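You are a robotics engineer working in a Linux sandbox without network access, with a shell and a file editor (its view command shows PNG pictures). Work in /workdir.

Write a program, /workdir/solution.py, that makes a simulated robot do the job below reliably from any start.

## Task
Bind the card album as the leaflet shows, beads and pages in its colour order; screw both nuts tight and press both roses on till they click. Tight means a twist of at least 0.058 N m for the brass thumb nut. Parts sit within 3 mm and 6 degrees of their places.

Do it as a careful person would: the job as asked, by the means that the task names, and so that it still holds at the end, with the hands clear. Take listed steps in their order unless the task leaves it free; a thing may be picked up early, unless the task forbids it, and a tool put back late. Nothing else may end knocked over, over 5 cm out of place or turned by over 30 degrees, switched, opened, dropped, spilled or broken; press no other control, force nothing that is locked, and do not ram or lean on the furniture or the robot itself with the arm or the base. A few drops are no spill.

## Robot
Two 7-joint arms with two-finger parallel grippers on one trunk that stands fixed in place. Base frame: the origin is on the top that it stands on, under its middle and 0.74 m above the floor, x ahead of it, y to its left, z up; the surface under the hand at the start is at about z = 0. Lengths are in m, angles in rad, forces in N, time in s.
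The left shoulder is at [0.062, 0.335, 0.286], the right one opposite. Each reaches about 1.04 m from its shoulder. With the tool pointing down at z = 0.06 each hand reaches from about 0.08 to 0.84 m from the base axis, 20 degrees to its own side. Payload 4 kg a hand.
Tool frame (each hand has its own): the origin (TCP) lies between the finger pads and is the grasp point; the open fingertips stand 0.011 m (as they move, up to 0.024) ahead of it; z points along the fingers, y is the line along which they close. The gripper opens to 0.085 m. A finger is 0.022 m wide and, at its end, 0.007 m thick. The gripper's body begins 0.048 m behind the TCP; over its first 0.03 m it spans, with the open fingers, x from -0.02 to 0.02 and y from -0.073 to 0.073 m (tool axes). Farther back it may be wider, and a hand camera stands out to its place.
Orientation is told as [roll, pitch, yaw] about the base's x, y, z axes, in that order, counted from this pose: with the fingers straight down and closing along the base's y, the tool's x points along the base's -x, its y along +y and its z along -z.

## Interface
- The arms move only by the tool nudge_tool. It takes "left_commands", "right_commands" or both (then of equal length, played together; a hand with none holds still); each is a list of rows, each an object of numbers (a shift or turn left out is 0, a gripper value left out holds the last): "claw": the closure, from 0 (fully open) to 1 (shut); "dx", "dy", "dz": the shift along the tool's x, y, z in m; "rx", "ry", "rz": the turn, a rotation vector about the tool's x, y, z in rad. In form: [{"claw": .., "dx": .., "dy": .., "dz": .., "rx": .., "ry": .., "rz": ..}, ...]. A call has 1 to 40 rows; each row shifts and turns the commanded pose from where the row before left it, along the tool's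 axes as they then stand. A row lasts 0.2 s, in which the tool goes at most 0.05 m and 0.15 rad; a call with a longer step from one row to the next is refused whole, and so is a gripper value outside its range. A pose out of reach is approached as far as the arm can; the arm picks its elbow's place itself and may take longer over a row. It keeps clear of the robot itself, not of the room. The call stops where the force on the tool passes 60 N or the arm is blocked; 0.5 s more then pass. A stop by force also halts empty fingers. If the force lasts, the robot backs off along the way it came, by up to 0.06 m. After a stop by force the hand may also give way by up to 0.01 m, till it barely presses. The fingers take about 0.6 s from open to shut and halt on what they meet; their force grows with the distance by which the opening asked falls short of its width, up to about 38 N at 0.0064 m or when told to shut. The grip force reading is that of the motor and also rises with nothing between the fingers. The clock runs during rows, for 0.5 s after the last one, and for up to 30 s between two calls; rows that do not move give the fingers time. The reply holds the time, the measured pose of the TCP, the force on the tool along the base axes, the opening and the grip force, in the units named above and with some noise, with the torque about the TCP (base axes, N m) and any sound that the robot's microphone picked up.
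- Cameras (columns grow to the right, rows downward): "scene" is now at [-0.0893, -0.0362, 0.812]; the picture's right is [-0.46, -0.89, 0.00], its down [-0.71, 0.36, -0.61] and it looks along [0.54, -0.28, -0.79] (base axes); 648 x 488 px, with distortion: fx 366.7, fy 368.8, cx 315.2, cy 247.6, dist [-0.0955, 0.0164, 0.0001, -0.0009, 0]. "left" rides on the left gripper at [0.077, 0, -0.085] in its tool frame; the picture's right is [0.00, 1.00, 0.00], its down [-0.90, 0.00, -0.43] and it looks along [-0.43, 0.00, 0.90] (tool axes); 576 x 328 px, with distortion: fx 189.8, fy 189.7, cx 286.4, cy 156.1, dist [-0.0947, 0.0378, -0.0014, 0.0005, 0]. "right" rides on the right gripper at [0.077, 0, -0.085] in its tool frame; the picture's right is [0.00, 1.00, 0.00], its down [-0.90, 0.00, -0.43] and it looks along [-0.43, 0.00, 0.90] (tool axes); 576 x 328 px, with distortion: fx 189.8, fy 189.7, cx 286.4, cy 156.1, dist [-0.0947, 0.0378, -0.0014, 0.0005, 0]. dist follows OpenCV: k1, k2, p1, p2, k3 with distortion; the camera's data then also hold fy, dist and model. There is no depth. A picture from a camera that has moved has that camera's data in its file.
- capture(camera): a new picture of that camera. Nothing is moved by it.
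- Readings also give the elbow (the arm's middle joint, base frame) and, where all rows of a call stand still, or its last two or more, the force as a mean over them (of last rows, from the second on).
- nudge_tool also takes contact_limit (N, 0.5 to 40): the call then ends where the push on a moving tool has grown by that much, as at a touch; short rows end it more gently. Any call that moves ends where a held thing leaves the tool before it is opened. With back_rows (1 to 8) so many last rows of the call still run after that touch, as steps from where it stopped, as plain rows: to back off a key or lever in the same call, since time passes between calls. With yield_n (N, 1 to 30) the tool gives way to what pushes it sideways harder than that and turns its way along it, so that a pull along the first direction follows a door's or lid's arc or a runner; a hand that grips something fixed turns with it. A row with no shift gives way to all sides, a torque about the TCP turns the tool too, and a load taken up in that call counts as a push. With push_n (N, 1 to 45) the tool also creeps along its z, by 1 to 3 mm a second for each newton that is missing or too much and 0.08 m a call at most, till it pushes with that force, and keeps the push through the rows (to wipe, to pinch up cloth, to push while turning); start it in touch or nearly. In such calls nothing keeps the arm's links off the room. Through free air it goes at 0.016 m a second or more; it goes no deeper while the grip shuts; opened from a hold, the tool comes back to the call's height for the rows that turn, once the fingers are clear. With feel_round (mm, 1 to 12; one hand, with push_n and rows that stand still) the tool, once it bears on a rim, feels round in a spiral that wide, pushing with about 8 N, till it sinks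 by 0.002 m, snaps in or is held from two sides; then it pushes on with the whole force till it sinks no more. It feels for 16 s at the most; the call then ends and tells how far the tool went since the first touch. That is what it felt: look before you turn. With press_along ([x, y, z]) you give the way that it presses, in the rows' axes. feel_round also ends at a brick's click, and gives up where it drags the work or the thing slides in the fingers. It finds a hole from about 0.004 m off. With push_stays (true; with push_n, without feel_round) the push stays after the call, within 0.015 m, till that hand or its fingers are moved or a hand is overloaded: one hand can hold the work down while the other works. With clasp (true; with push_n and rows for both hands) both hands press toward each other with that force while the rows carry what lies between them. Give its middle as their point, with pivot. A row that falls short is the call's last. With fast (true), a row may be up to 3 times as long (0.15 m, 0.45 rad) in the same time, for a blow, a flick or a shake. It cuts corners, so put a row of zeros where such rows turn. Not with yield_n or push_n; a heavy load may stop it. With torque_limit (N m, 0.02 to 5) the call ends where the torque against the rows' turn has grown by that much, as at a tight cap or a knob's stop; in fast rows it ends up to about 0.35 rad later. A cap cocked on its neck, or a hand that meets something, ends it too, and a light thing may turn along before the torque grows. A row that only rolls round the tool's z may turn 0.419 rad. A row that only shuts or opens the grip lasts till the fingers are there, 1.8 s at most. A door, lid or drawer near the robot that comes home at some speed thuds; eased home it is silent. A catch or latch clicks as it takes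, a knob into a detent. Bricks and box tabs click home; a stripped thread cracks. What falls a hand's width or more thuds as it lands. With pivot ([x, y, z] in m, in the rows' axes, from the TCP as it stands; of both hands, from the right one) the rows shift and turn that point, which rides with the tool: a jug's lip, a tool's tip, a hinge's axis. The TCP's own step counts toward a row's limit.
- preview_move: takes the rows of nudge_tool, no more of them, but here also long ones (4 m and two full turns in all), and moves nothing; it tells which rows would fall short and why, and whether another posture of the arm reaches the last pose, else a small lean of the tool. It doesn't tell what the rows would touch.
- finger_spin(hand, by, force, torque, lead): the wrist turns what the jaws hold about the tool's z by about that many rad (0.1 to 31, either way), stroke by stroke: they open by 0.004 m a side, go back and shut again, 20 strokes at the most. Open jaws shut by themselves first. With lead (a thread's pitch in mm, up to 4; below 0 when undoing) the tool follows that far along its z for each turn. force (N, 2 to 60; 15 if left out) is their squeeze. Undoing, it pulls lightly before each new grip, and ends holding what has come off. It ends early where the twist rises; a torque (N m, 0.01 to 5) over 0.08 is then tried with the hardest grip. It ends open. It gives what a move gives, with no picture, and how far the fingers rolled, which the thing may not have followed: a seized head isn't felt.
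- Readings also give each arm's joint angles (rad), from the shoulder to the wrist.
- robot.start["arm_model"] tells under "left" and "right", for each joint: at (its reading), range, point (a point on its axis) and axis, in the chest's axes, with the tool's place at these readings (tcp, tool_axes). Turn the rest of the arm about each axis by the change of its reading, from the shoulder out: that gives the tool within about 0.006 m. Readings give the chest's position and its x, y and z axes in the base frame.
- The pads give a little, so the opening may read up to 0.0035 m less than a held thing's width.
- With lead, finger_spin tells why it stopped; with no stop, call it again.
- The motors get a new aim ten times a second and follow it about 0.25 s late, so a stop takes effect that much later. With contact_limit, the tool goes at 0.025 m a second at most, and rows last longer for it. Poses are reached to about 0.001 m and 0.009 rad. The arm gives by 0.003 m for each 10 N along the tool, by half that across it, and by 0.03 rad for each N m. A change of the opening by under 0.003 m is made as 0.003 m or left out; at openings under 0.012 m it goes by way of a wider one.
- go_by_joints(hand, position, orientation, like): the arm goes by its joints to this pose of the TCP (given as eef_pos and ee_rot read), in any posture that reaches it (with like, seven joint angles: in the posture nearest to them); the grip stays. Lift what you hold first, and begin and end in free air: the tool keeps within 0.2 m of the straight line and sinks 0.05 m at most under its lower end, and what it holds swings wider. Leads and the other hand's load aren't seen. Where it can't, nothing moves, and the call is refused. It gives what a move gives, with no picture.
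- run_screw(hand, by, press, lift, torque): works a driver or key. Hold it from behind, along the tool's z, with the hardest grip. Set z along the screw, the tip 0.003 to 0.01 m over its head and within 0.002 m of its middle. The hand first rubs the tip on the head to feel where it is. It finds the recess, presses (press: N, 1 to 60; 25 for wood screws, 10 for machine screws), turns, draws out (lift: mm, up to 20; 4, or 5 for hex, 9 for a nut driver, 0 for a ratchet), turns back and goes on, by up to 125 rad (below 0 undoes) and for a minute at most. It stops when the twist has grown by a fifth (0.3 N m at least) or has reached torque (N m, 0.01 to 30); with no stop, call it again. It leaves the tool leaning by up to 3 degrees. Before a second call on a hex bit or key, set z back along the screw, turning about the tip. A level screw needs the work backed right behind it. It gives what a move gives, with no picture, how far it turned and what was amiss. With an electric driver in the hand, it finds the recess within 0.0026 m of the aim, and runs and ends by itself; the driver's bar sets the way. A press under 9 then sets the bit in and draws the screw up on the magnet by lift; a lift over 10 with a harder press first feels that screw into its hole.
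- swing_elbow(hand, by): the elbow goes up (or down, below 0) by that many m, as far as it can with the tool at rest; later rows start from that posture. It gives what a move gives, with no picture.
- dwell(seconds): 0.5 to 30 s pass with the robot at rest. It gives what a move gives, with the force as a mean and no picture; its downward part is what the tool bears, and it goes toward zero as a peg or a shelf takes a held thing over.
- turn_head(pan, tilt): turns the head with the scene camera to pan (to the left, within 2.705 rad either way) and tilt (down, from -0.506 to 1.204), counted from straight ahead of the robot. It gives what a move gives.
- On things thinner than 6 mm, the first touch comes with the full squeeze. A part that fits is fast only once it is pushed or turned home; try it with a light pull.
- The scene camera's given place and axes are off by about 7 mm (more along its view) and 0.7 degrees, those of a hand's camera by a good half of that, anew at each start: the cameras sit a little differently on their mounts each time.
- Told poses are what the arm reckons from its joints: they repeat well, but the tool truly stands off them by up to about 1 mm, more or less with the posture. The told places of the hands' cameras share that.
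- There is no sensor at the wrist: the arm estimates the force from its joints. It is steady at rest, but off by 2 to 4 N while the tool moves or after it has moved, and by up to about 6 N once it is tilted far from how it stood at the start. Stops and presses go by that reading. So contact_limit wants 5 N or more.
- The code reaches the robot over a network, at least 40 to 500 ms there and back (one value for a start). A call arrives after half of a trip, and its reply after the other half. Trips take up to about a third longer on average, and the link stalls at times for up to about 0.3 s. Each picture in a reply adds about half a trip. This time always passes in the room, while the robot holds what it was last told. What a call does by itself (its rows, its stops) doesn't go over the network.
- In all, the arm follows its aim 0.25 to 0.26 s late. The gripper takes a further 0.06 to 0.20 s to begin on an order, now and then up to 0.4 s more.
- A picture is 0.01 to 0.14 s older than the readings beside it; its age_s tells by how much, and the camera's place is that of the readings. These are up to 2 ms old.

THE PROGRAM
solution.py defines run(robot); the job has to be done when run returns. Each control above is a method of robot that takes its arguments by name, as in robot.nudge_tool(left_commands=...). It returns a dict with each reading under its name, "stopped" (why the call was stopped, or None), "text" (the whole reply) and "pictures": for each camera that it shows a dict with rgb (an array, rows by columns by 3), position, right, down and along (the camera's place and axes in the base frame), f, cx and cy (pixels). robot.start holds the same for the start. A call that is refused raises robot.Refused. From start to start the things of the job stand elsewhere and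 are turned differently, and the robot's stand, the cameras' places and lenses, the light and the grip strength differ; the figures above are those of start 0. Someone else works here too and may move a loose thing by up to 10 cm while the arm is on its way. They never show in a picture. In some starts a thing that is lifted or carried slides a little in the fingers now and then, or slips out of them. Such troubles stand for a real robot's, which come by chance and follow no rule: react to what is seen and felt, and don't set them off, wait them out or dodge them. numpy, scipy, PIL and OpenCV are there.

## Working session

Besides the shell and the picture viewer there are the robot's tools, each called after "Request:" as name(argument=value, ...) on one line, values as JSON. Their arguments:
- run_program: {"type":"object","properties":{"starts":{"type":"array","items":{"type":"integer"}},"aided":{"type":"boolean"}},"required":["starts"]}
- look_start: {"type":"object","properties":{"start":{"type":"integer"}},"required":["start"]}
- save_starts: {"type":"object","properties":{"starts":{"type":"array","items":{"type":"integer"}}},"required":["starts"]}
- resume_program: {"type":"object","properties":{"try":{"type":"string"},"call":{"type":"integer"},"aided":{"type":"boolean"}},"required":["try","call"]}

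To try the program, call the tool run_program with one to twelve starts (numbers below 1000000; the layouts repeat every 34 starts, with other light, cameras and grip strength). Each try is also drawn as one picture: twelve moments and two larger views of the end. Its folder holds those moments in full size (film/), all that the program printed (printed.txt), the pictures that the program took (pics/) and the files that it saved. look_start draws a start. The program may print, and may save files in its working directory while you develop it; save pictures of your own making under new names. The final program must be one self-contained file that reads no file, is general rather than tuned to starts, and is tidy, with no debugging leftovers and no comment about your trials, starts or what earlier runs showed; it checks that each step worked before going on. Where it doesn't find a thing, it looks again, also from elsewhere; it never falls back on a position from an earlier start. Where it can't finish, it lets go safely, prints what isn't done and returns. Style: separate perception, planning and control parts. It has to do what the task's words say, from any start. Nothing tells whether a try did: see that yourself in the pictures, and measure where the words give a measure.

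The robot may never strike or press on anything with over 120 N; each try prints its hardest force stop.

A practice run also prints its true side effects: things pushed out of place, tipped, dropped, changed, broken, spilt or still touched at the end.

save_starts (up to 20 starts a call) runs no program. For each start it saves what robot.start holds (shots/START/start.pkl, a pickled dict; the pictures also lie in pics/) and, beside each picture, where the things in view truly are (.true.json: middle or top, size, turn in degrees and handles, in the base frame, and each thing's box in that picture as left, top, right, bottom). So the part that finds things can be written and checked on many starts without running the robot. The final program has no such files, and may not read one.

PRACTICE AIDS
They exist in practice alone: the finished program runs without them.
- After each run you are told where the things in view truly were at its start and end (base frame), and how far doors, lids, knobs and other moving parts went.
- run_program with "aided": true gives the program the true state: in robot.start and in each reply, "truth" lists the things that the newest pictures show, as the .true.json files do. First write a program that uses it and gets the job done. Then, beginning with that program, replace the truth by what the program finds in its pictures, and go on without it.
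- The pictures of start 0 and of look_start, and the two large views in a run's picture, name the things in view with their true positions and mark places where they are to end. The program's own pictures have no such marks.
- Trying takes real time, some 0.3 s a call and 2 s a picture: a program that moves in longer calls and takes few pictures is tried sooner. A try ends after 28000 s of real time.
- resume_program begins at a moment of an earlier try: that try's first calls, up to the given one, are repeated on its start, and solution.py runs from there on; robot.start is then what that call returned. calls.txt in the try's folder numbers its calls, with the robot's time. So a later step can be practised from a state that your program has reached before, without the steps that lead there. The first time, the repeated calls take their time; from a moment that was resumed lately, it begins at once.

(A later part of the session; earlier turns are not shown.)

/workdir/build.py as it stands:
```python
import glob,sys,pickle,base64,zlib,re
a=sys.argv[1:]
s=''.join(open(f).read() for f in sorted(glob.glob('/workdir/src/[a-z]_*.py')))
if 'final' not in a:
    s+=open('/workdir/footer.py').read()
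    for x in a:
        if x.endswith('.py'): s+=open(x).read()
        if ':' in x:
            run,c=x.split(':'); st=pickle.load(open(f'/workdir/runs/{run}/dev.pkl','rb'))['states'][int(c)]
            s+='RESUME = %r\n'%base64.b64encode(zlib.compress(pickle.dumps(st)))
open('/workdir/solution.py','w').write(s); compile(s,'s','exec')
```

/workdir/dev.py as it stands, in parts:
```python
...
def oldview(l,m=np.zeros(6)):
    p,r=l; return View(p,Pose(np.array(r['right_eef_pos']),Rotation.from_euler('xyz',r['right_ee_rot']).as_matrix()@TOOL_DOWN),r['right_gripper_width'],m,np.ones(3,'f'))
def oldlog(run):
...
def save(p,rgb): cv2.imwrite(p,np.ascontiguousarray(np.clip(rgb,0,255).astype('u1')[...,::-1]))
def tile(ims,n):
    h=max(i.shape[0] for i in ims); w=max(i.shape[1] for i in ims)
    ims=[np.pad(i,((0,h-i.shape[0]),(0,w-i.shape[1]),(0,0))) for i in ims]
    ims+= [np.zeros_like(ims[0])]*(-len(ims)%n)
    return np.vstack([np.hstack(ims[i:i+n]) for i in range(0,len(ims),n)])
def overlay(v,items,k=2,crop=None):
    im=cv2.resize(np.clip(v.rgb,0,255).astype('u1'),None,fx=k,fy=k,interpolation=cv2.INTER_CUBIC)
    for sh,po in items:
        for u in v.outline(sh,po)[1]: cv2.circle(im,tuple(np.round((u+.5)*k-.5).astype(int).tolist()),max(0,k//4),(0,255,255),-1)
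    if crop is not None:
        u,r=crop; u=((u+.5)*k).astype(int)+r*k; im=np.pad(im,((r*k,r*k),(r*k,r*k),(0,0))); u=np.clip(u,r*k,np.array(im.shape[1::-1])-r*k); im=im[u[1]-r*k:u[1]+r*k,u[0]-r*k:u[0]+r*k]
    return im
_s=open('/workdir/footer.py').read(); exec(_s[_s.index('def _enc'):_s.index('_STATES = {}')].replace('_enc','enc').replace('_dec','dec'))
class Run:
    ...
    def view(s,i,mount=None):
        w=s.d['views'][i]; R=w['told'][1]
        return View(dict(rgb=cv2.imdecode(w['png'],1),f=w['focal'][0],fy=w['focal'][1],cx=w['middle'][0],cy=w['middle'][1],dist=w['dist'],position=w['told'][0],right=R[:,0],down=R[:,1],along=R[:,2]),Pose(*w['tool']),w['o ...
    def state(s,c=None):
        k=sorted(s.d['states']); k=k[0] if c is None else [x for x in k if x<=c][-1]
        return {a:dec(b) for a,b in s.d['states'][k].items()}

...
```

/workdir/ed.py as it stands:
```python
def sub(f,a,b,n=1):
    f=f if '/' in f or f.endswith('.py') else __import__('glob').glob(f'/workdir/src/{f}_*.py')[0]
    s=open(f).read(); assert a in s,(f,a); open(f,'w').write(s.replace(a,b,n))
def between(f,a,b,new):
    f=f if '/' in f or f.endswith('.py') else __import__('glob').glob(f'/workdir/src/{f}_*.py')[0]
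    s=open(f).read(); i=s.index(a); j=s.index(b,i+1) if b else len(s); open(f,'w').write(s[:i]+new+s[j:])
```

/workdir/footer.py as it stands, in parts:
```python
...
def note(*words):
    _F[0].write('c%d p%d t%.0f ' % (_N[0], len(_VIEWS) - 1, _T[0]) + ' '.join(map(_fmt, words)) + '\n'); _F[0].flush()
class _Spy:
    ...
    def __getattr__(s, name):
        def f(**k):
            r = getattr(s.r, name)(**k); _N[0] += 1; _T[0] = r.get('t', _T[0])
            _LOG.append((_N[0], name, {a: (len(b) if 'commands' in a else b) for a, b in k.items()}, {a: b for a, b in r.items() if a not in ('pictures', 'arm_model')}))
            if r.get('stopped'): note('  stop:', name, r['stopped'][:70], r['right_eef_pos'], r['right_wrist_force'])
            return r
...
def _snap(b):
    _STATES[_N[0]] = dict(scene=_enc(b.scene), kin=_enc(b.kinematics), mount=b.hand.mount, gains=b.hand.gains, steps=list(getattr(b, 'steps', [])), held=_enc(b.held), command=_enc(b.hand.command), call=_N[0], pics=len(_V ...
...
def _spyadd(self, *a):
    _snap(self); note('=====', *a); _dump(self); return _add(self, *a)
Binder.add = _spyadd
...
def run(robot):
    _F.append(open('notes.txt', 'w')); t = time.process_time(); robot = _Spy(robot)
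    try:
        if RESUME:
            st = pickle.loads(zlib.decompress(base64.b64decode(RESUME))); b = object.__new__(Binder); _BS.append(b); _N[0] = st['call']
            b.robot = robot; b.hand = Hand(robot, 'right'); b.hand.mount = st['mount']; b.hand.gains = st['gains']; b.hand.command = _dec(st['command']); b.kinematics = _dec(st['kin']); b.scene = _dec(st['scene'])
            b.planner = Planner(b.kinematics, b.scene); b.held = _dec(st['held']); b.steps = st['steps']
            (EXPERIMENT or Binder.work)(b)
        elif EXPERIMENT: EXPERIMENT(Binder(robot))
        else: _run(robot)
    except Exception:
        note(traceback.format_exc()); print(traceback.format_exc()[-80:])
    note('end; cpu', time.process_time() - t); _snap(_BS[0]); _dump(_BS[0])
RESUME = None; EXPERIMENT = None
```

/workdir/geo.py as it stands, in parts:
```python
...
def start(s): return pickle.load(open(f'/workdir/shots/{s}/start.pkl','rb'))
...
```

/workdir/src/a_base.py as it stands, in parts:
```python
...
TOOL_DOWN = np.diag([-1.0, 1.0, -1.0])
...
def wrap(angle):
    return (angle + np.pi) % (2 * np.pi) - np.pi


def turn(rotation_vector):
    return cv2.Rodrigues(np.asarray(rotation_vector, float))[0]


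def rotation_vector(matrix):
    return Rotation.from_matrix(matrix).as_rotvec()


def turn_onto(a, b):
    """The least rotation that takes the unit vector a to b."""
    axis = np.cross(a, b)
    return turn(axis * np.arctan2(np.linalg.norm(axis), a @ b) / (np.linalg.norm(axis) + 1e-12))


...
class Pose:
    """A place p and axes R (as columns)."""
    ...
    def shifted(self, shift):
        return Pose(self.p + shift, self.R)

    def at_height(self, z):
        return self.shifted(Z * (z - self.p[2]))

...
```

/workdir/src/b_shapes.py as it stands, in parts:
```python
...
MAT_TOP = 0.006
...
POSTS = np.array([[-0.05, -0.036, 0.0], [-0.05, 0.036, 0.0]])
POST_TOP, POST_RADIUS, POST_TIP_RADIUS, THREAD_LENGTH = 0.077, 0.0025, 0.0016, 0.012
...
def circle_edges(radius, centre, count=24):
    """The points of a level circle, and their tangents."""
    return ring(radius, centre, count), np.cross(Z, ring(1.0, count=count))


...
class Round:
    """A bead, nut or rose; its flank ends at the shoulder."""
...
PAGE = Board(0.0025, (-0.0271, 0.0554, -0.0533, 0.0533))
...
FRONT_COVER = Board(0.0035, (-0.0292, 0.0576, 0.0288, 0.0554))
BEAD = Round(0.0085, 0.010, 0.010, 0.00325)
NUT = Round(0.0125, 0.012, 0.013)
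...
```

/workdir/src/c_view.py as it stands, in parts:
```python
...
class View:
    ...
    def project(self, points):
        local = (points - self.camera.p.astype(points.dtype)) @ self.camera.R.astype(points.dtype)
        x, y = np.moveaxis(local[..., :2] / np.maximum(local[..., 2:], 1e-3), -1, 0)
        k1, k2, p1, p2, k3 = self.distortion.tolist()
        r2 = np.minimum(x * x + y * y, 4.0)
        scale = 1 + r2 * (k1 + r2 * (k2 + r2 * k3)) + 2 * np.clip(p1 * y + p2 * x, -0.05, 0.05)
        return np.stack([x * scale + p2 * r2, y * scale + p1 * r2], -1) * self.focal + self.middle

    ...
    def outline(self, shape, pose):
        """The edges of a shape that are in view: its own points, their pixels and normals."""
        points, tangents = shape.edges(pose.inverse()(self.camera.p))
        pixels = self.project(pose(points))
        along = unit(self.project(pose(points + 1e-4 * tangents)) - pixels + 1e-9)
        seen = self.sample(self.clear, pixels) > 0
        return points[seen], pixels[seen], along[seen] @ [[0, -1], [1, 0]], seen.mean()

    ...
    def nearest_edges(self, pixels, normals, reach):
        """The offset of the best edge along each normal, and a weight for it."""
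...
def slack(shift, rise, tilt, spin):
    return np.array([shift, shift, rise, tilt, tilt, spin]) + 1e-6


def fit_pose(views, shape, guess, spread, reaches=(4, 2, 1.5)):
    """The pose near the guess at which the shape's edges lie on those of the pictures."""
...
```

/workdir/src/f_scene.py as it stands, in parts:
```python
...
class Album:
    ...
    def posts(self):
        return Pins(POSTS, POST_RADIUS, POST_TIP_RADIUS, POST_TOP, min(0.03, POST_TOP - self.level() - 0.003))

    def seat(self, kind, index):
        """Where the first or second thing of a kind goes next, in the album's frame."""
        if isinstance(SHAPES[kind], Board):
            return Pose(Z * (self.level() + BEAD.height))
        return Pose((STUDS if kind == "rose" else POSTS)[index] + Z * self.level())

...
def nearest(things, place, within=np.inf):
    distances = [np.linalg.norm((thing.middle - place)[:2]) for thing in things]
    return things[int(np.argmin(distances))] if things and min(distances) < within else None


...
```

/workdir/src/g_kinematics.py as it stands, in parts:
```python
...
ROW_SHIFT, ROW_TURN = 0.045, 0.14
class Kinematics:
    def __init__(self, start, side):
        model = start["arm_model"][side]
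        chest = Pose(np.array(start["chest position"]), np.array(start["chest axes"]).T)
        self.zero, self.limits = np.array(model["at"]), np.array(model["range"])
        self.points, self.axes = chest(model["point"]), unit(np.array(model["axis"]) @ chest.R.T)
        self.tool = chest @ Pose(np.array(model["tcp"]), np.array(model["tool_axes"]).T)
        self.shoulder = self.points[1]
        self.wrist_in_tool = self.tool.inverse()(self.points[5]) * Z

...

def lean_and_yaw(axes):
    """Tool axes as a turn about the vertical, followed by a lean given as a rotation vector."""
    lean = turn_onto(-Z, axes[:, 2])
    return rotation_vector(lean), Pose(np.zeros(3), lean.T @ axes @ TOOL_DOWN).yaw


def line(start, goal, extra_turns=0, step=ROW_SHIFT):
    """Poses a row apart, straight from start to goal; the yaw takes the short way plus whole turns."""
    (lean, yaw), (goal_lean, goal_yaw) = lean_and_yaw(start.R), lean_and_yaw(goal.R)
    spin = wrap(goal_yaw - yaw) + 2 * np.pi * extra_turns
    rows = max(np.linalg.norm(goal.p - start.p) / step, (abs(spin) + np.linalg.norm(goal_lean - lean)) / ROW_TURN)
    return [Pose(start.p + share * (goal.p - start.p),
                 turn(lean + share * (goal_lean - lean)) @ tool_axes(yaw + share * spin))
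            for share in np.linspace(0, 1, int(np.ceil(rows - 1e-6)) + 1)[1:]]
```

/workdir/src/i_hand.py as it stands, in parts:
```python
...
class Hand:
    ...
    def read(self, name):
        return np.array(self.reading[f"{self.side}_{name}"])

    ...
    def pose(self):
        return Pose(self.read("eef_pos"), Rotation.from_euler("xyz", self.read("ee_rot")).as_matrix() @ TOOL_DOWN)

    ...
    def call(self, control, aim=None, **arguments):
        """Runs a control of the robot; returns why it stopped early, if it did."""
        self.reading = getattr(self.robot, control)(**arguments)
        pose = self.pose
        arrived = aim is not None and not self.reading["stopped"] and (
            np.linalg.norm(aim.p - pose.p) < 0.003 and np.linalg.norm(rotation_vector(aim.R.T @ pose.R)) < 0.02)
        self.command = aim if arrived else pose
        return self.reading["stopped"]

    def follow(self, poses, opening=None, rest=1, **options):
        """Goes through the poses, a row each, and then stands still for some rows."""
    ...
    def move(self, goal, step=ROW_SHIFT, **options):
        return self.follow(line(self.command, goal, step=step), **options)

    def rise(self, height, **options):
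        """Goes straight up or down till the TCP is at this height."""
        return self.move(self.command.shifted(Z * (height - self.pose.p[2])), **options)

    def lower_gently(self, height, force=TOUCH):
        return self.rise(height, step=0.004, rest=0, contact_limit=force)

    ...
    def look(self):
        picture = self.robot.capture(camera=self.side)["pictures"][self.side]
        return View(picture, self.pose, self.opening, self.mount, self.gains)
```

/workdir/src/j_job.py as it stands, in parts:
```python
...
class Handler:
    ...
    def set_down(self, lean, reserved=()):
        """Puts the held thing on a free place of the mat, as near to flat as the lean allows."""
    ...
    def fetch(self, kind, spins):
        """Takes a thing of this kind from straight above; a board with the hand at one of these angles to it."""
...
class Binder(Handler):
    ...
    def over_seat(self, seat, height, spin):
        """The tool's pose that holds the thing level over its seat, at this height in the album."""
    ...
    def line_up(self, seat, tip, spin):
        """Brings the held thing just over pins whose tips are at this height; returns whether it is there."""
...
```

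```bash
cd /workdir; cat > t4.py <<'E'
from dev import *
r=Run('011_start117'); st=r.state(999); sc=st['scene']; h=st['held']; print(r.mount,h.pose.p)
ims=[]
for i in (27,29):
    v=r.view(i); p=v.tool@h.pose; u=v.project(p.p)-[0,8]
    ims+=[overlay(v,[(BEAD,p),(sc.album.posts(),sc.album.pose)],10,(u,32)),overlay(v,[],10,(u,32))]
v=r.view(7); ims.append(overlay(v,[],10,(v.project(sc.album.pose(POSTS[1]+Z*.065)),32)))
v=r.view(26); ims.append(overlay(v,[],10,(v.project(sc.album.pose(POSTS[0]+Z*.065)),32)))
save('v/b.png',tile(ims,3))
E
python t4.py; ls runs/011_start117/film | head -30
```

```text
[-0.0004  0.      0.0022 -0.0014 -0.0027  0.0011] [-0.0006  0.0011  0.0253]
00_0s.png
01_23s.png
02_53s.png
03_64s.png
04_77s.png
05_88s.png
06_108s.png
07_124s.png
08_139s.png
09_156s.png
10_186s.png
11_204s.png
```

View /workdir/v/b.png

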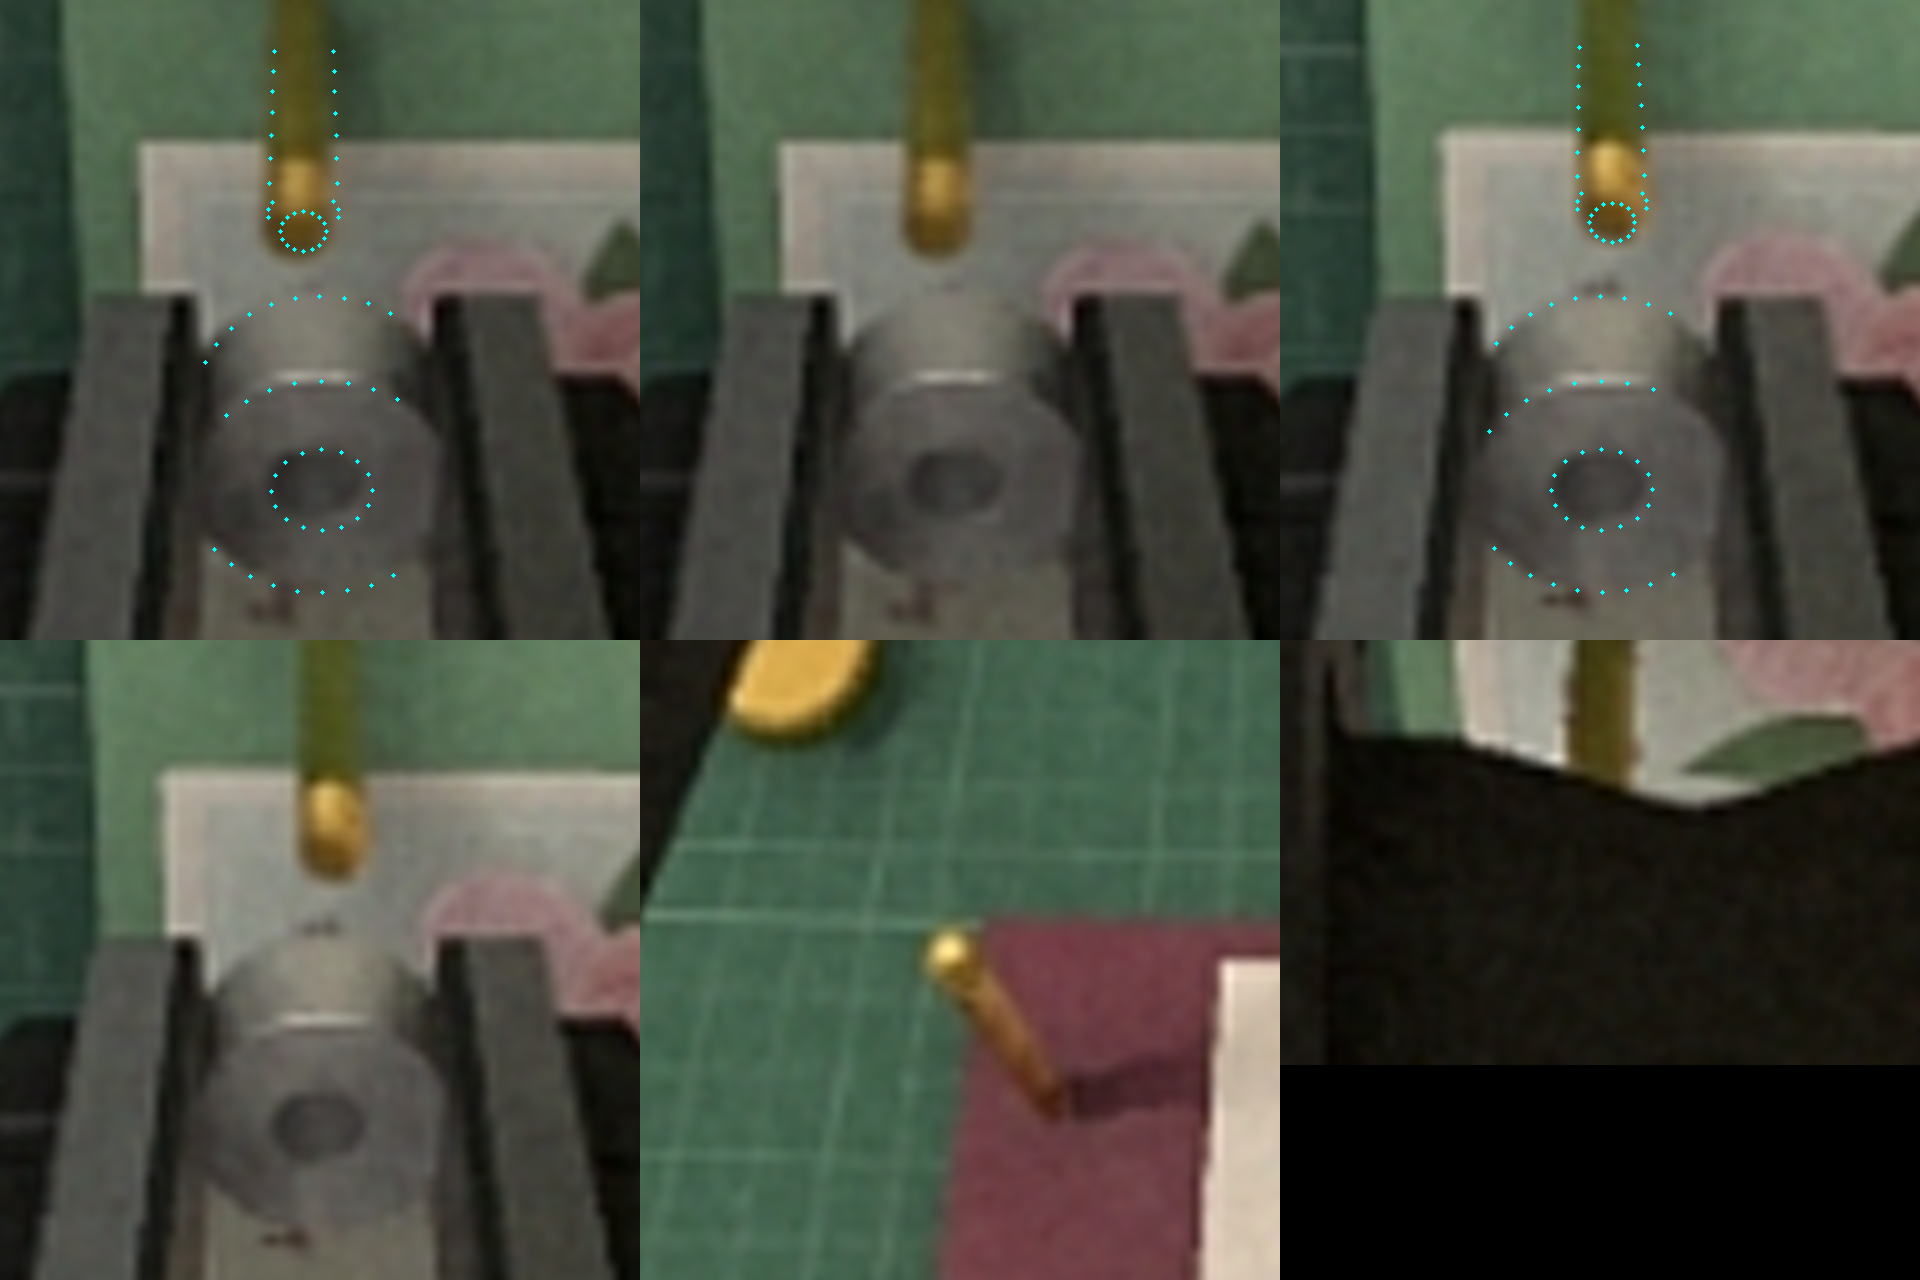

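```bash
cd /workdir; cat > t4.py <<'E'
from dev import *
r=Run('011_start0')
for l in r.log[31:38]+r.log[113:120]:
    x=l[3]
    if 'right_eef_pos' in x: print(l[0],l[2],x['right_eef_pos'],x['right_wrist_force'],x['right_gripper_width'],x['text'][x['text'].find('chest axes'):][70:300].replace('\n',' '))
E
python t4.py
python - <<'E'
from ed import *
between('g','def lean_and_yaw',None,'''def lean_and_yaw(axes):
    """Tool axes as a lean, given as a rotation vector, followed by a turn about the vertical."""
    lean = turn_onto(-Z, axes[:, 2])
    yaw = Pose(np.zeros(3), lean.T @ axes @ TOOL_DOWN).yaw
    return rotation_vector(lean) @ turn(Z * yaw), yaw


def line(start, goal, extra_turns=0, step=ROW_SHIFT):
    """Poses a row apart, straight from start to goal; the yaw takes the short way plus whole turns."""
    (lean, yaw), (goal_lean, goal_yaw) = lean_and_yaw(start.R), lean_and_yaw(goal.R)
    spin = wrap(goal_yaw - yaw) + 2 * np.pi * extra_turns
    rows = max(np.linalg.norm(goal.p - start.p) / step, (abs(spin) + np.linalg.norm(goal_lean - lean)) / ROW_TURN)
    return [Pose(start.p + share * (goal.p - start.p),
                 turn(Z * (yaw + share * spin)) @ turn(lean + share * (goal_lean - lean)) @ TOOL_DOWN)
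            for share in np.linspace(0, 1, int(np.ceil(rows - 1e-6)) + 1)[1:]]
''')
sub('footer.py',"            r = getattr(s.r, name)(**k);","            if _T[0] > LIMIT[0] + LIMIT[1]: raise RuntimeError('dev time limit')\n            r = getattr(s.r, name)(**k);")
sub('footer.py',"_snap(self); note('=====', *a);","LIMIT[0] = _T[0]; _snap(self); note('=====', *a);")
sub('footer.py',"RESUME = None;","LIMIT = [0, 170]; RESUME = None;")
sub('footer.py',"robot = _Spy(robot)\n","robot = _Spy(robot); LIMIT[0] = _T[0] = robot.start['t']\n")
E
cat > exp4.py <<'E'
LIMIT[1]=900
def EXPERIMENT(b):
    al=b.scene.album; h=b.hand; seat=al.seat('white bead',0); b.fetch('white bead',[0.]); 
    def trial(dx,dy,feel=None):
        s=seat.shifted(np.array([dx,dy,0])*1e-3); b.line_up(s,POST_TOP-.003,0.); g=b.over_seat(seat,POST_TOP,0.)
        if feel: h.lower_gently(g.p[2]-.007); st=h.follow([],rest=2,push_n=8,feel_round=feel)
        else: st=h.lower_gently(g.p[2]-.014,5)
        note('TRIAL',dx,dy,feel,np.round((h.pose.p-g.p)*1e3,1).tolist(),st); h.move(h.command.shifted(Z*(g.p[2]+.004-h.pose.p[2])))
    for d in (0,.6,-.6,1.2,-1.2): trial(d,0)
    for d in (.6,-.6,1.2,-1.2,2,-3): trial(0,d)
    trial(0,1.4,2); trial(-1.4,0,2); trial(1,-1,3)
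E
python build.py exp4.py 011_start117:91
```

```text
32 {'right_commands': 2} [0.511, -0.1855, 0.1115] [0.2, 0.2, 0.9] 0.0167 an, tilt: [-0.473, 0.918]
33 {'right_commands': 20, 'contact_limit': 8.0} [0.5107, -0.185, 0.037] [0.2, 0.0, 5.7] 0.0167  head pan, tilt: [-0.473, 0.918]
34 {'right_commands': 2} [0.5106, -0.185, 0.0369] [0.6, 0.6, 1.3] 0.0259 an, tilt: [-0.473, 0.918]
35 {'right_commands': 4} [0.5106, -0.185, 0.1286] [-0.1, 0.1, 0.5] 0.0259 an, tilt: [-0.473, 0.918]
36 {'right_commands': 5} [0.5964, -0.1369, 0.1288] [-0.7, -0.7, 0.6] 0.0853  head pan, tilt: [-0.473, 0.918]
38 {'right_commands': 4} [0.6838, -0.1701, 0.1289] [0.3, -0.7, 0.9] 0.0853 an, tilt: [-0.473, 0.918]
114 {'right_commands': 2} [0.5114, -0.1851, 0.1083] [1.0, -0.3, 1.4] 0.0159 an, tilt: [-0.473, 0.918]
115 {'right_commands': 16, 'contact_limit': 8.0} [0.5111, -0.1851, 0.0476] [0.0, -1.1, 4.9] 0.0159  head pan, tilt: [-0.473, 0.918]
116 {'right_commands': 2} [0.5109, -0.1849, 0.0475] [0.6, -0.3, 0.7] 0.0259 an, tilt: [-0.473, 0.918]
117 {'right_commands': 3} [0.5111, -0.1854, 0.1284] [0.1, 0.4, -0.2] 0.0259 an, tilt: [-0.473, 0.918]
118 {'right_commands': 4} [0.5971, -0.1369, 0.1273] [-0.7, -1.0, 0.0] 0.0853  head pan, tilt: [-0.473, 0.918]
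120 {'right_commands': 7} [0.7102, -0.3532, 0.1278] [1.3, 0.1, 0.1] 0.0853 an, tilt: [-0.473, 0.918]
```

Request:
resume_program(try="011_start117", call=91, aided=true)

```text
start 117: the program ran to its end; ended at 294 s after 84 calls; force stops 0; side effects: album bead is still touched; picture: runs/012_start117/film.png
truly, at the start (base frame, m): album back cover middle [0.56, -0.15, 0.044], turned 0.0 degrees; spacer bead middle [0.378, -0.146, 0.011], turned -121.0 degrees; spacer bead middle [0.716, -0.246, 0.011], turned -111.0 degrees; album page middle [0.888, -0.081, 0.012], turned -71.0 degrees; spacer bead middle [0.749, -0.172, 0.011], turned -16.0 degrees; spacer bead middle [0.339, -0.367, 0.011], turned -145.0 degrees; album page middle [0.229, -0.295, 0.012], turned 146.0 degrees; spacer bead middle [0.704, -0.1, 0.011], turned -59.0 degrees; spacer bead middle [0.792, -0.364, 0.011], turned -82.0 degrees; album page middle [0.285, -0.115, 0.012], turned 1.0 degrees; spacer bead middle [0.427, -0.181, 0.011], turned 121.0 degrees; spacer bead middle [0.661, -0.31, 0.011], turned -178.0 degrees; album page middle [0.835, -0.275, 0.012], turned -2.0 degrees; spacer bead middle [0.42, -0.275, 0.011], turned -101.0 degrees; spacer bead middle [0.469, -0.264, 0.011], turned -102.0 degrees; album front cover middle [0.56, -0.31, 0.013], turned 1.0 degrees
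truly, at the end (base frame, m): album back cover middle [0.553, -0.154, 0.044], turned 0.0 degrees; spacer bead middle [0.378, -0.146, 0.011], turned -121.0 degrees; spacer bead middle [0.716, -0.246, 0.011], turned -111.0 degrees; album page middle [0.553, -0.154, 0.027], turned 0.0 degrees; spacer bead middle [0.749, -0.172, 0.011], turned -16.0 degrees; spacer bead middle [0.339, -0.367, 0.011], turned -145.0 degrees; album page middle [0.229, -0.295, 0.012], turned 146.0 degrees; spacer bead middle [0.504, -0.118, 0.016], turned -66.0 degrees; spacer bead middle [0.792, -0.364, 0.011], turned -82.0 degrees; album page middle [0.285, -0.115, 0.012], turned 1.0 degrees; spacer bead middle [0.506, -0.184, 0.089], turned 111.0 degrees; spacer bead middle [0.661, -0.31, 0.011], turned -178.0 degrees; album page middle [0.835, -0.275, 0.012], turned -2.0 degrees; spacer bead middle [0.42, -0.275, 0.011], turned -101.0 degrees; spacer bead middle [0.503, -0.19, 0.016], turned -102.0 degrees; album front cover middle [0.56, -0.31, 0.013], turned 1.0 degrees
```

```bash
cd /workdir; ls runs | tail -2; grep -v "stop:\|lined" runs/012*/notes.txt | cut -d' ' -f3- | cut -c1-330 | sed 's/the commanded pose now.*//; s/\] 0.0.*//'
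```

```text
011_start117
012_start117
t175 examined white bead [ 0.4265 -0.1803  0.006 
t178 hover [ 0.5394  0.3349 -0.022 ] 0.921 1.000
t178 flank [ 0.01 -0.08]
t181 gripped 0.016 [-0.2   0.   25.46] [-0.2  -0.9  25.46]
t184 held [-0.2882  0.6306 -0.1908
t184 posts 0.712 [ 0.43 -0.02  0.09 -0.02]
t188 TRIAL 0 0 None [0.1, -0.1, -14.3] None
t191 held [-0.3205  0.1223 -0.2243
t191 posts 0.690 [-0.21 -0.11 -0.22 -0.11]
t195 TRIAL 0.600 0 None [0.1, 1.0, -7.6] stopped in row 4 (right hand): the force on the tool changed by as much as was asked; 
t198 held [ 0.3676 -0.2151  0.5708
t198 posts 0.686 [-0.28 -0.12 -0.27 -0.12]
t201 TRIAL -0.600 0 None [-0.3, -0.6, -8.4] stopped in row 4 (right hand): the force on the tool changed by as much as was asked; 
t203 held [-0.0591  0.1618  0.0552
t203 posts 0.685 [ 0.05 -0.04  0.06 -0.04]
t206 TRIAL 1.200 0 None [1.2, -0.0, -9.2] stopped in row 4 (right hand): the force on the tool changed by as much as was asked; 
t209 held [-0.0197  0.4088  0.1856
t209 posts 0.678 [0.01 0.04 0.23 0.04]
t212 TRIAL -1.200 0 None [-0.8, 0.0, -0.8] stopped in row 2 (right hand): the force on the tool changed by as much as was asked; 
t214 held [-0.1105 -0.4033 -0.1178
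t214 posts 0.672 [ 0.34 -0.07  0.19 -0.06]
t217 TRIAL 0 0.600 None [-0.7, 0.8, -8.6] stopped in row 4 (right hand): the force on the tool changed by as much as was asked; 
t220 held [-0.2046 -0.0866 -0.0242
t220 posts 0.653 [-0.38  0.39 -0.12  0.39]
t223 TRIAL 0 -0.600 None [0.9, -0.6, -9.0] stopped in row 4 (right hand): the force on the tool changed by as much as was asked; 
t225 held [-0.0877  0.3239  0.1219
t225 posts 0.668 [-0.38 -0.21 -0.36 -0.21]
t228 TRIAL 0 1.200 None [-0.5, 1.8, -0.7] stopped in row 2 (right hand): the force on the tool changed by as much as was asked; 
t230 held [ 0.0772 -0.1891  0.2812
t230 posts 0.689 [0.03 0.19 0.18 0.19]
t234 TRIAL 0 -1.200 None [0.2, -1.6, -9.3] stopped in row 4 (right hand): the force on the tool changed by as much as was asked; 
t236 held [-0.0403 -0.2227  0.1089
t236 posts 0.645 [-0.73 -0.98 -1.02 -0.98]
t239 TRIAL 0 2 None [-0.3, 2.2, -1.2] stopped in row 2 (right hand): the force on the tool changed by as much as was asked; 
t241 held [-0.2634  0.1696 -0.2329
t241 posts 0.704 [0.25 0.   0.26 0.  ]
t244 TRIAL 0 -3 None [0.7, -3.0, -1.1] stopped in row 2 (right hand): the force on the tool changed by as much as was asked; 
t246 held [0.0864 0.1314 0.1894
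t246 posts 0.692 [-0.15  0.   -0.28  0.  ]
t255 TRIAL 0 1.400 2 [-2.2, -1.1, -9.4] stopped in row 2 (right hand): it sank and bears again, or is held from two sides; the commanded pose is now the measured one
t258 held [-0.0781  0.0676  0.0323
t258 posts 0.333 [0. 0. 0. 0.]
t268 TRIAL -1.400 0 2 [-3.4, -3.0, -60.7] stopped in row 2 (right hand): it sank and bears again, or is held from two sides; the commanded pose is now the measured one
t271 held [-0.0399 -0.0461  0.1079
t271 posts 0.297 [0. 0. 0. 0.]
t292 TRIAL 1 -1 3 [-0.9, 1.4, -2.0] None
t294 end; cpu 2.592
```

```bash
cd /workdir; cat > t4.py <<'E'
from dev import *
class C:
    def __init__(s,r,c): s.r=r; s.c=c
    def edges(s,eye): return circle_edges(s.r,s.c,32)
def rad(v,pose,c,r):
    for it in range(3):
        p=fit_pose([v],C(r,c),pose,slack(.002,0,0,0),(1.5,1.5)); pts,pix,nr,_=v.outline(C(r,c),p)
        off,w=v.nearest_edges(pix,nr,1.5); out=v.project(p((pts-c)*1.1+c))-pix; k=(out*nr).sum(1)/(.1*r)
        r+=np.median(off/k); pose=p
    return round(r*1e3,2)
for n in('011_start117','011_start0'):
    r=Run(n); sc=r.state()['scene']
    for i in (9,10,13,14,25,26) if '117' in n else (9,10,13,14,33,34):
        v=r.view(i); b=nearest([t for t in sc.loose if t.shape is BEAD],v.tool.p); p=fit_pose([v],BEAD,b.pose,slack(.003,0,0,0))
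        print(b.kind,rad(v,p,Z*.01,.003),rad(v,p,Z*.01,.0085),end='; ')
    for i in (22,23) if '117' in n else (30,31):
        v=r.view(i); p=fit_pose([v],PAGE,v.tool@Pose(np.array([.0365,-.0115,.028]),TOOL_DOWN),slack(.003,.003,.02,.03))
        print('page',[rad(v,p,c+Z*.0025,.0033) for c in POSTS],end='; ')
    print()
E
python t4.py
python - <<'E'
from ed import *
between('i','        pose = self.pose\n        arrived','        return self.reading["stopped"]','''        pose = self.pose
        arrived = aim is not None and not self.reading["stopped"] and (
            np.linalg.norm(aim.p - pose.p) < 0.003 and np.linalg.norm(rotation_vector(aim.R.T @ pose.R)) < 0.02)
        self.command = aim.shifted(0.3 * (pose.p - aim.p)) if arrived else pose
''')
sub('b','BEAD = Round(0.0085, 0.010, 0.010, 0.00325)','BEAD = Round(0.0085, 0.010, 0.010, 0.003)')
E
cat > exp4.py <<'E'
LIMIT[1]=900
def EXPERIMENT(b):
    al=b.scene.album; h=b.hand
    def trial(seat,dx,dy,rad=0):
        board=isinstance(b.held.shape,Board)
        s=seat.shifted(np.array([dx,dy,0])*1e-3); b.line_up(s,POST_TOP-.001,0.); g=b.over_seat(seat,POST_TOP,0.); c=h.command.at_height(g.p[2]); st=None
        if rad:
            P=[c.shifted(-Z*.003),c.shifted(-Z*.006)]+[c.shifted(np.array([rad*np.cos(k*1.1),rad*np.sin(k*1.1),-7-k*.2])*1e-3) for k in range(19)]+[c.shifted(-Z*.011)]
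            h.follow(P); note('  ramp',np.round((h.pose.p-g.p)*1e3,1).tolist(),h.read('wrist_force'))
        st=h.lower_gently(g.p[2]-.013,5)
        if board:
            v=h.look(); p=fit_pose([v],PAGE,v.tool@b.held.pose,slack(.002,.002,.1,.03),(5,3,2,1.5)); note('  page',(p(POSTS)[:,2]-MAT_TOP-POST_TOP)*1e3,p.tilt,h.read('wrist_force'),h.read('wrist_torque'))
        note('TRIAL',dx,dy,rad,np.round((h.pose.p-g.p)*1e3,1).tolist(),bool(st)); h.move(h.command.shifted(Z*(g.p[2]+.006-h.pose.p[2])),step=.008)
    seat=al.seat('white bead',0); b.fetch('white bead',[0.]) 
    for d in ((.8,0),(0,.8),(-.6,0),(0,-.8)): trial(seat,*d,.8)
    h.rise(.13); b.set_down(0.)
    seat=al.seat('yellow page',0); b.fetch('yellow page',[0.])
    for d in ((0,0),(.9,0),(0,.9),(-.9,0),(0,-.9)): trial(seat,*d)
    for d in ((.9,0),(0,.9),(-.9,0),(0,-.9)): trial(seat,*d,.8)
    trial(seat,2.5,0)
E
python build.py exp4.py 011_start117:91
```

```text
pink bead 2.86 8.42; pink bead 2.97 8.49; pink bead 2.95 8.43; pink bead 3.01 8.47; white bead 2.81 8.49; white bead 3.05 8.52; page [np.float64(3.4), np.float64(3.42)]; page [np.float64(3.49), np.float64(3.53)]; 
pink bead 2.66 8.49; pink bead 2.89 8.6; pink bead 2.67 8.44; pink bead 2.95 8.56; white bead 2.75 8.51; white bead 2.88 8.69; page [np.float64(3.37), np.float64(3.37)]; page [np.float64(3.47), np.float64(3.52)]; 
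```

Request:
resume_program(try="011_start117", call=91, aided=true)

```text
start 117: the program ran to its end; ended at 330 s after 111 calls; force stops 0; side effects: album page yellow is still touched; picture: runs/013_start117/film.png
truly, at the start (base frame, m): album back cover middle [0.56, -0.15, 0.044], turned 0.0 degrees; spacer bead middle [0.378, -0.146, 0.011], turned -121.0 degrees; spacer bead middle [0.716, -0.246, 0.011], turned -111.0 degrees; album page middle [0.888, -0.081, 0.012], turned -71.0 degrees; spacer bead middle [0.749, -0.172, 0.011], turned -16.0 degrees; spacer bead middle [0.339, -0.367, 0.011], turned -145.0 degrees; album page middle [0.229, -0.295, 0.012], turned 146.0 degrees; spacer bead middle [0.704, -0.1, 0.011], turned -59.0 degrees; spacer bead middle [0.792, -0.364, 0.011], turned -82.0 degrees; album page middle [0.285, -0.115, 0.012], turned 1.0 degrees; spacer bead middle [0.427, -0.181, 0.011], turned 121.0 degrees; spacer bead middle [0.661, -0.31, 0.011], turned -178.0 degrees; album page middle [0.835, -0.275, 0.012], turned -2.0 degrees; spacer bead middle [0.42, -0.275, 0.011], turned -101.0 degrees; spacer bead middle [0.469, -0.264, 0.011], turned -102.0 degrees; album front cover middle [0.56, -0.31, 0.013], turned 1.0 degrees
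truly, at the end (base frame, m): album back cover middle [0.557, -0.151, 0.044], turned -1.0 degrees; spacer bead middle [0.378, -0.146, 0.011], turned -121.0 degrees; spacer bead middle [0.716, -0.246, 0.011], turned -111.0 degrees; album page middle [0.558, -0.151, 0.027], turned -1.0 degrees; spacer bead middle [0.749, -0.172, 0.011], turned -16.0 degrees; spacer bead middle [0.339, -0.367, 0.011], turned -145.0 degrees; album page middle [0.229, -0.295, 0.012], turned 146.0 degrees; spacer bead middle [0.792, -0.364, 0.011], turned -82.0 degrees; album page middle [0.56, -0.15, 0.1], turned -1.0 degrees; spacer bead middle [0.463, -0.186, 0.011], turned 119.0 degrees; spacer bead middle [0.661, -0.31, 0.011], turned -178.0 degrees; album page middle [0.835, -0.275, 0.012], turned -2.0 degrees; spacer bead middle [0.42, -0.275, 0.011], turned -101.0 degrees; album front cover middle [0.56, -0.31, 0.013], turned 1.0 degrees; brass thumb nut middle [0.601, -0.05, 0.013], turned -14.0 degrees; brass thumb nut middle [0.464, -0.055, 0.013], turned -23.0 degrees
```

```bash
cd /workdir; grep -v "stop:\|lined\|held" runs/013*/notes.txt | cut -d' ' -f3- | cut -c1-200 | sed 's/the commanded pose now.*//'
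```

```text
t175 examined white bead [ 0.4265 -0.1801  0.006 ] 0.000 0.941
t178 hover [ 0.492   0.0211 -0.0159] 0.916 1.000
t178 flank [ 0.01 -0.07]
t182 gripped 0.016 [-0.48  0.   26.23] [-0.48 -0.47 26.23]
t185 posts 0.698 [ 0.13  0.14 -0.02  0.14]
t192   ramp [1.1, 0.3, -10.7] [1.6 0.5 1.1]
t193 TRIAL 0.800 0 0.800 [1.0, 0.2, -13.2] False
t196 posts 0.669 [ 0.61 -0.07  0.48 -0.07]
t202   ramp [-0.0, 0.9, -11.2] [-1.2  0.6  0.2]
t203 TRIAL 0 0.800 0.800 [0.4, 0.8, -13.0] False
t206 posts 0.672 [-0.52  0.24 -0.31  0.24]
t213   ramp [-0.1, 0.2, -11.1] [-1.2 -0.2  1.7]
t214 TRIAL -0.600 0 0.800 [-0.9, -0.2, -12.6] False
t217 posts 0.691 [-1.05 -0.45 -0.64 -0.45]
t224   ramp [-0.3, -0.5, -11.7] [-0.3  0.   0.7]
t224 TRIAL 0 -0.800 0.800 [-0.4, -0.4, -12.6] False
t235 examined yellow page [ 0.2844 -0.1138  0.0065] 0.367 0.945
t238 hover [-0.0849 -0.0215 -0.2944] 0.906 0.910
t241 gripped 0.022 [ 36.44 -12.14  28.76] [ 36.44 -12.2   28.75]
t245 posts 0.740 [-0.87 -0.95 -1.12 -0.95]
t248   page [-12.95 -13.01] 0.005 [-1.   0.2  0.6] [ 0.04 -0.01  0.07]
t248 TRIAL 0 0 0 [-0.2, -0.8, -13.8] False
t251 posts 0.754 [0.08 0.23 0.08 0.23]
t254   page [-13.62 -13.78] 0.006 [0.8 0.6 1. ] [-0.06  0.15  0.07]
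t254 TRIAL 0.900 0 0 [0.5, -0.3, -14.1] False
t258 posts 0.791 [ 0.03 -0.28  0.15 -0.28]
t262   page [-8.06 -7.73] 0.059 [-0.4 -0.2  0.6] [ 0.19 -0.07  0.17]
t262 TRIAL 0 0.900 0 [0.4, 0.6, -13.0] False
t265 posts 0.786 [-0.17  0.3  -0.05  0.3 ]
t268   page [-12.68 -11.99] 0.016 [0.1 0.  0.8] [0.04 0.13 0.14]
t268 TRIAL -0.900 0 0 [-0.9, -0.1, -13.7] False
t271 posts 0.792 [-0.48 -0.15 -0.11 -0.15]
t275   page [-13.25 -12.63] 0.011 [-0.9  0.9  0.4] [-0.07 -0.01  0.13]
t275 TRIAL 0 -0.900 0 [-0.1, -0.8, -13.6] False
t279 posts 0.757 [ 0.06 -0.04  0.01 -0.04]
t287   ramp [0.3, 0.4, -11.3] [-0.1  0.4  1. ]
t288   page [-12.25 -12.34] 0.013 [ 0.9 -0.3  0.3] [0.08 0.12 0.15]
t288 TRIAL 0.900 0 0.800 [0.3, -0.2, -13.1] False
t291 posts 0.771 [0.32 0.61 0.77 0.61]
t299   ramp [0.5, 1.5, -11.4] [0.5 0.4 1. ]
t300   page [-10.46 -10.39] 0.025 [0.2 1.5 0.5] [-0.22  0.11  0.04]
t300 TRIAL 0 0.900 0.800 [0.3, 1.0, -12.7] False
t303 posts 0.794 [-0.04  0.69  0.24  0.69]
t310   ramp [-1.2, 0.1, -11.2] [ 0.7  0.5 -0.6]
t311   page [-12.82 -12.52] 0.006 [ 0.4  0.1 -0.5] [0.16 0.11 0.07]
t311 TRIAL -0.900 0 0.800 [-1.2, 0.2, -12.4] False
t314 posts 0.684 [-0.65  0.12 -0.53  0.12]
t321   ramp [0.7, -0.9, -10.9] [0.  0.3 0.7]
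t322   page [-13.7  -13.31] 0.007 [ 0.5 -0.3 -0.5] [0.1  0.18 0.07]
t322 TRIAL 0 -0.900 0.800 [0.4, -1.0, -13.7] False
t325 posts 0.749 [ 0.13 -0.56 -0.13 -0.56]
t328   page [-10.29 -12.33] 0.040 [0.6 0.4 0.9] [0.06 0.24 0.13]
t328 TRIAL 2.500 0 0 [2.3, -0.5, -13.4] False
t330 end; cpu 3.463
```

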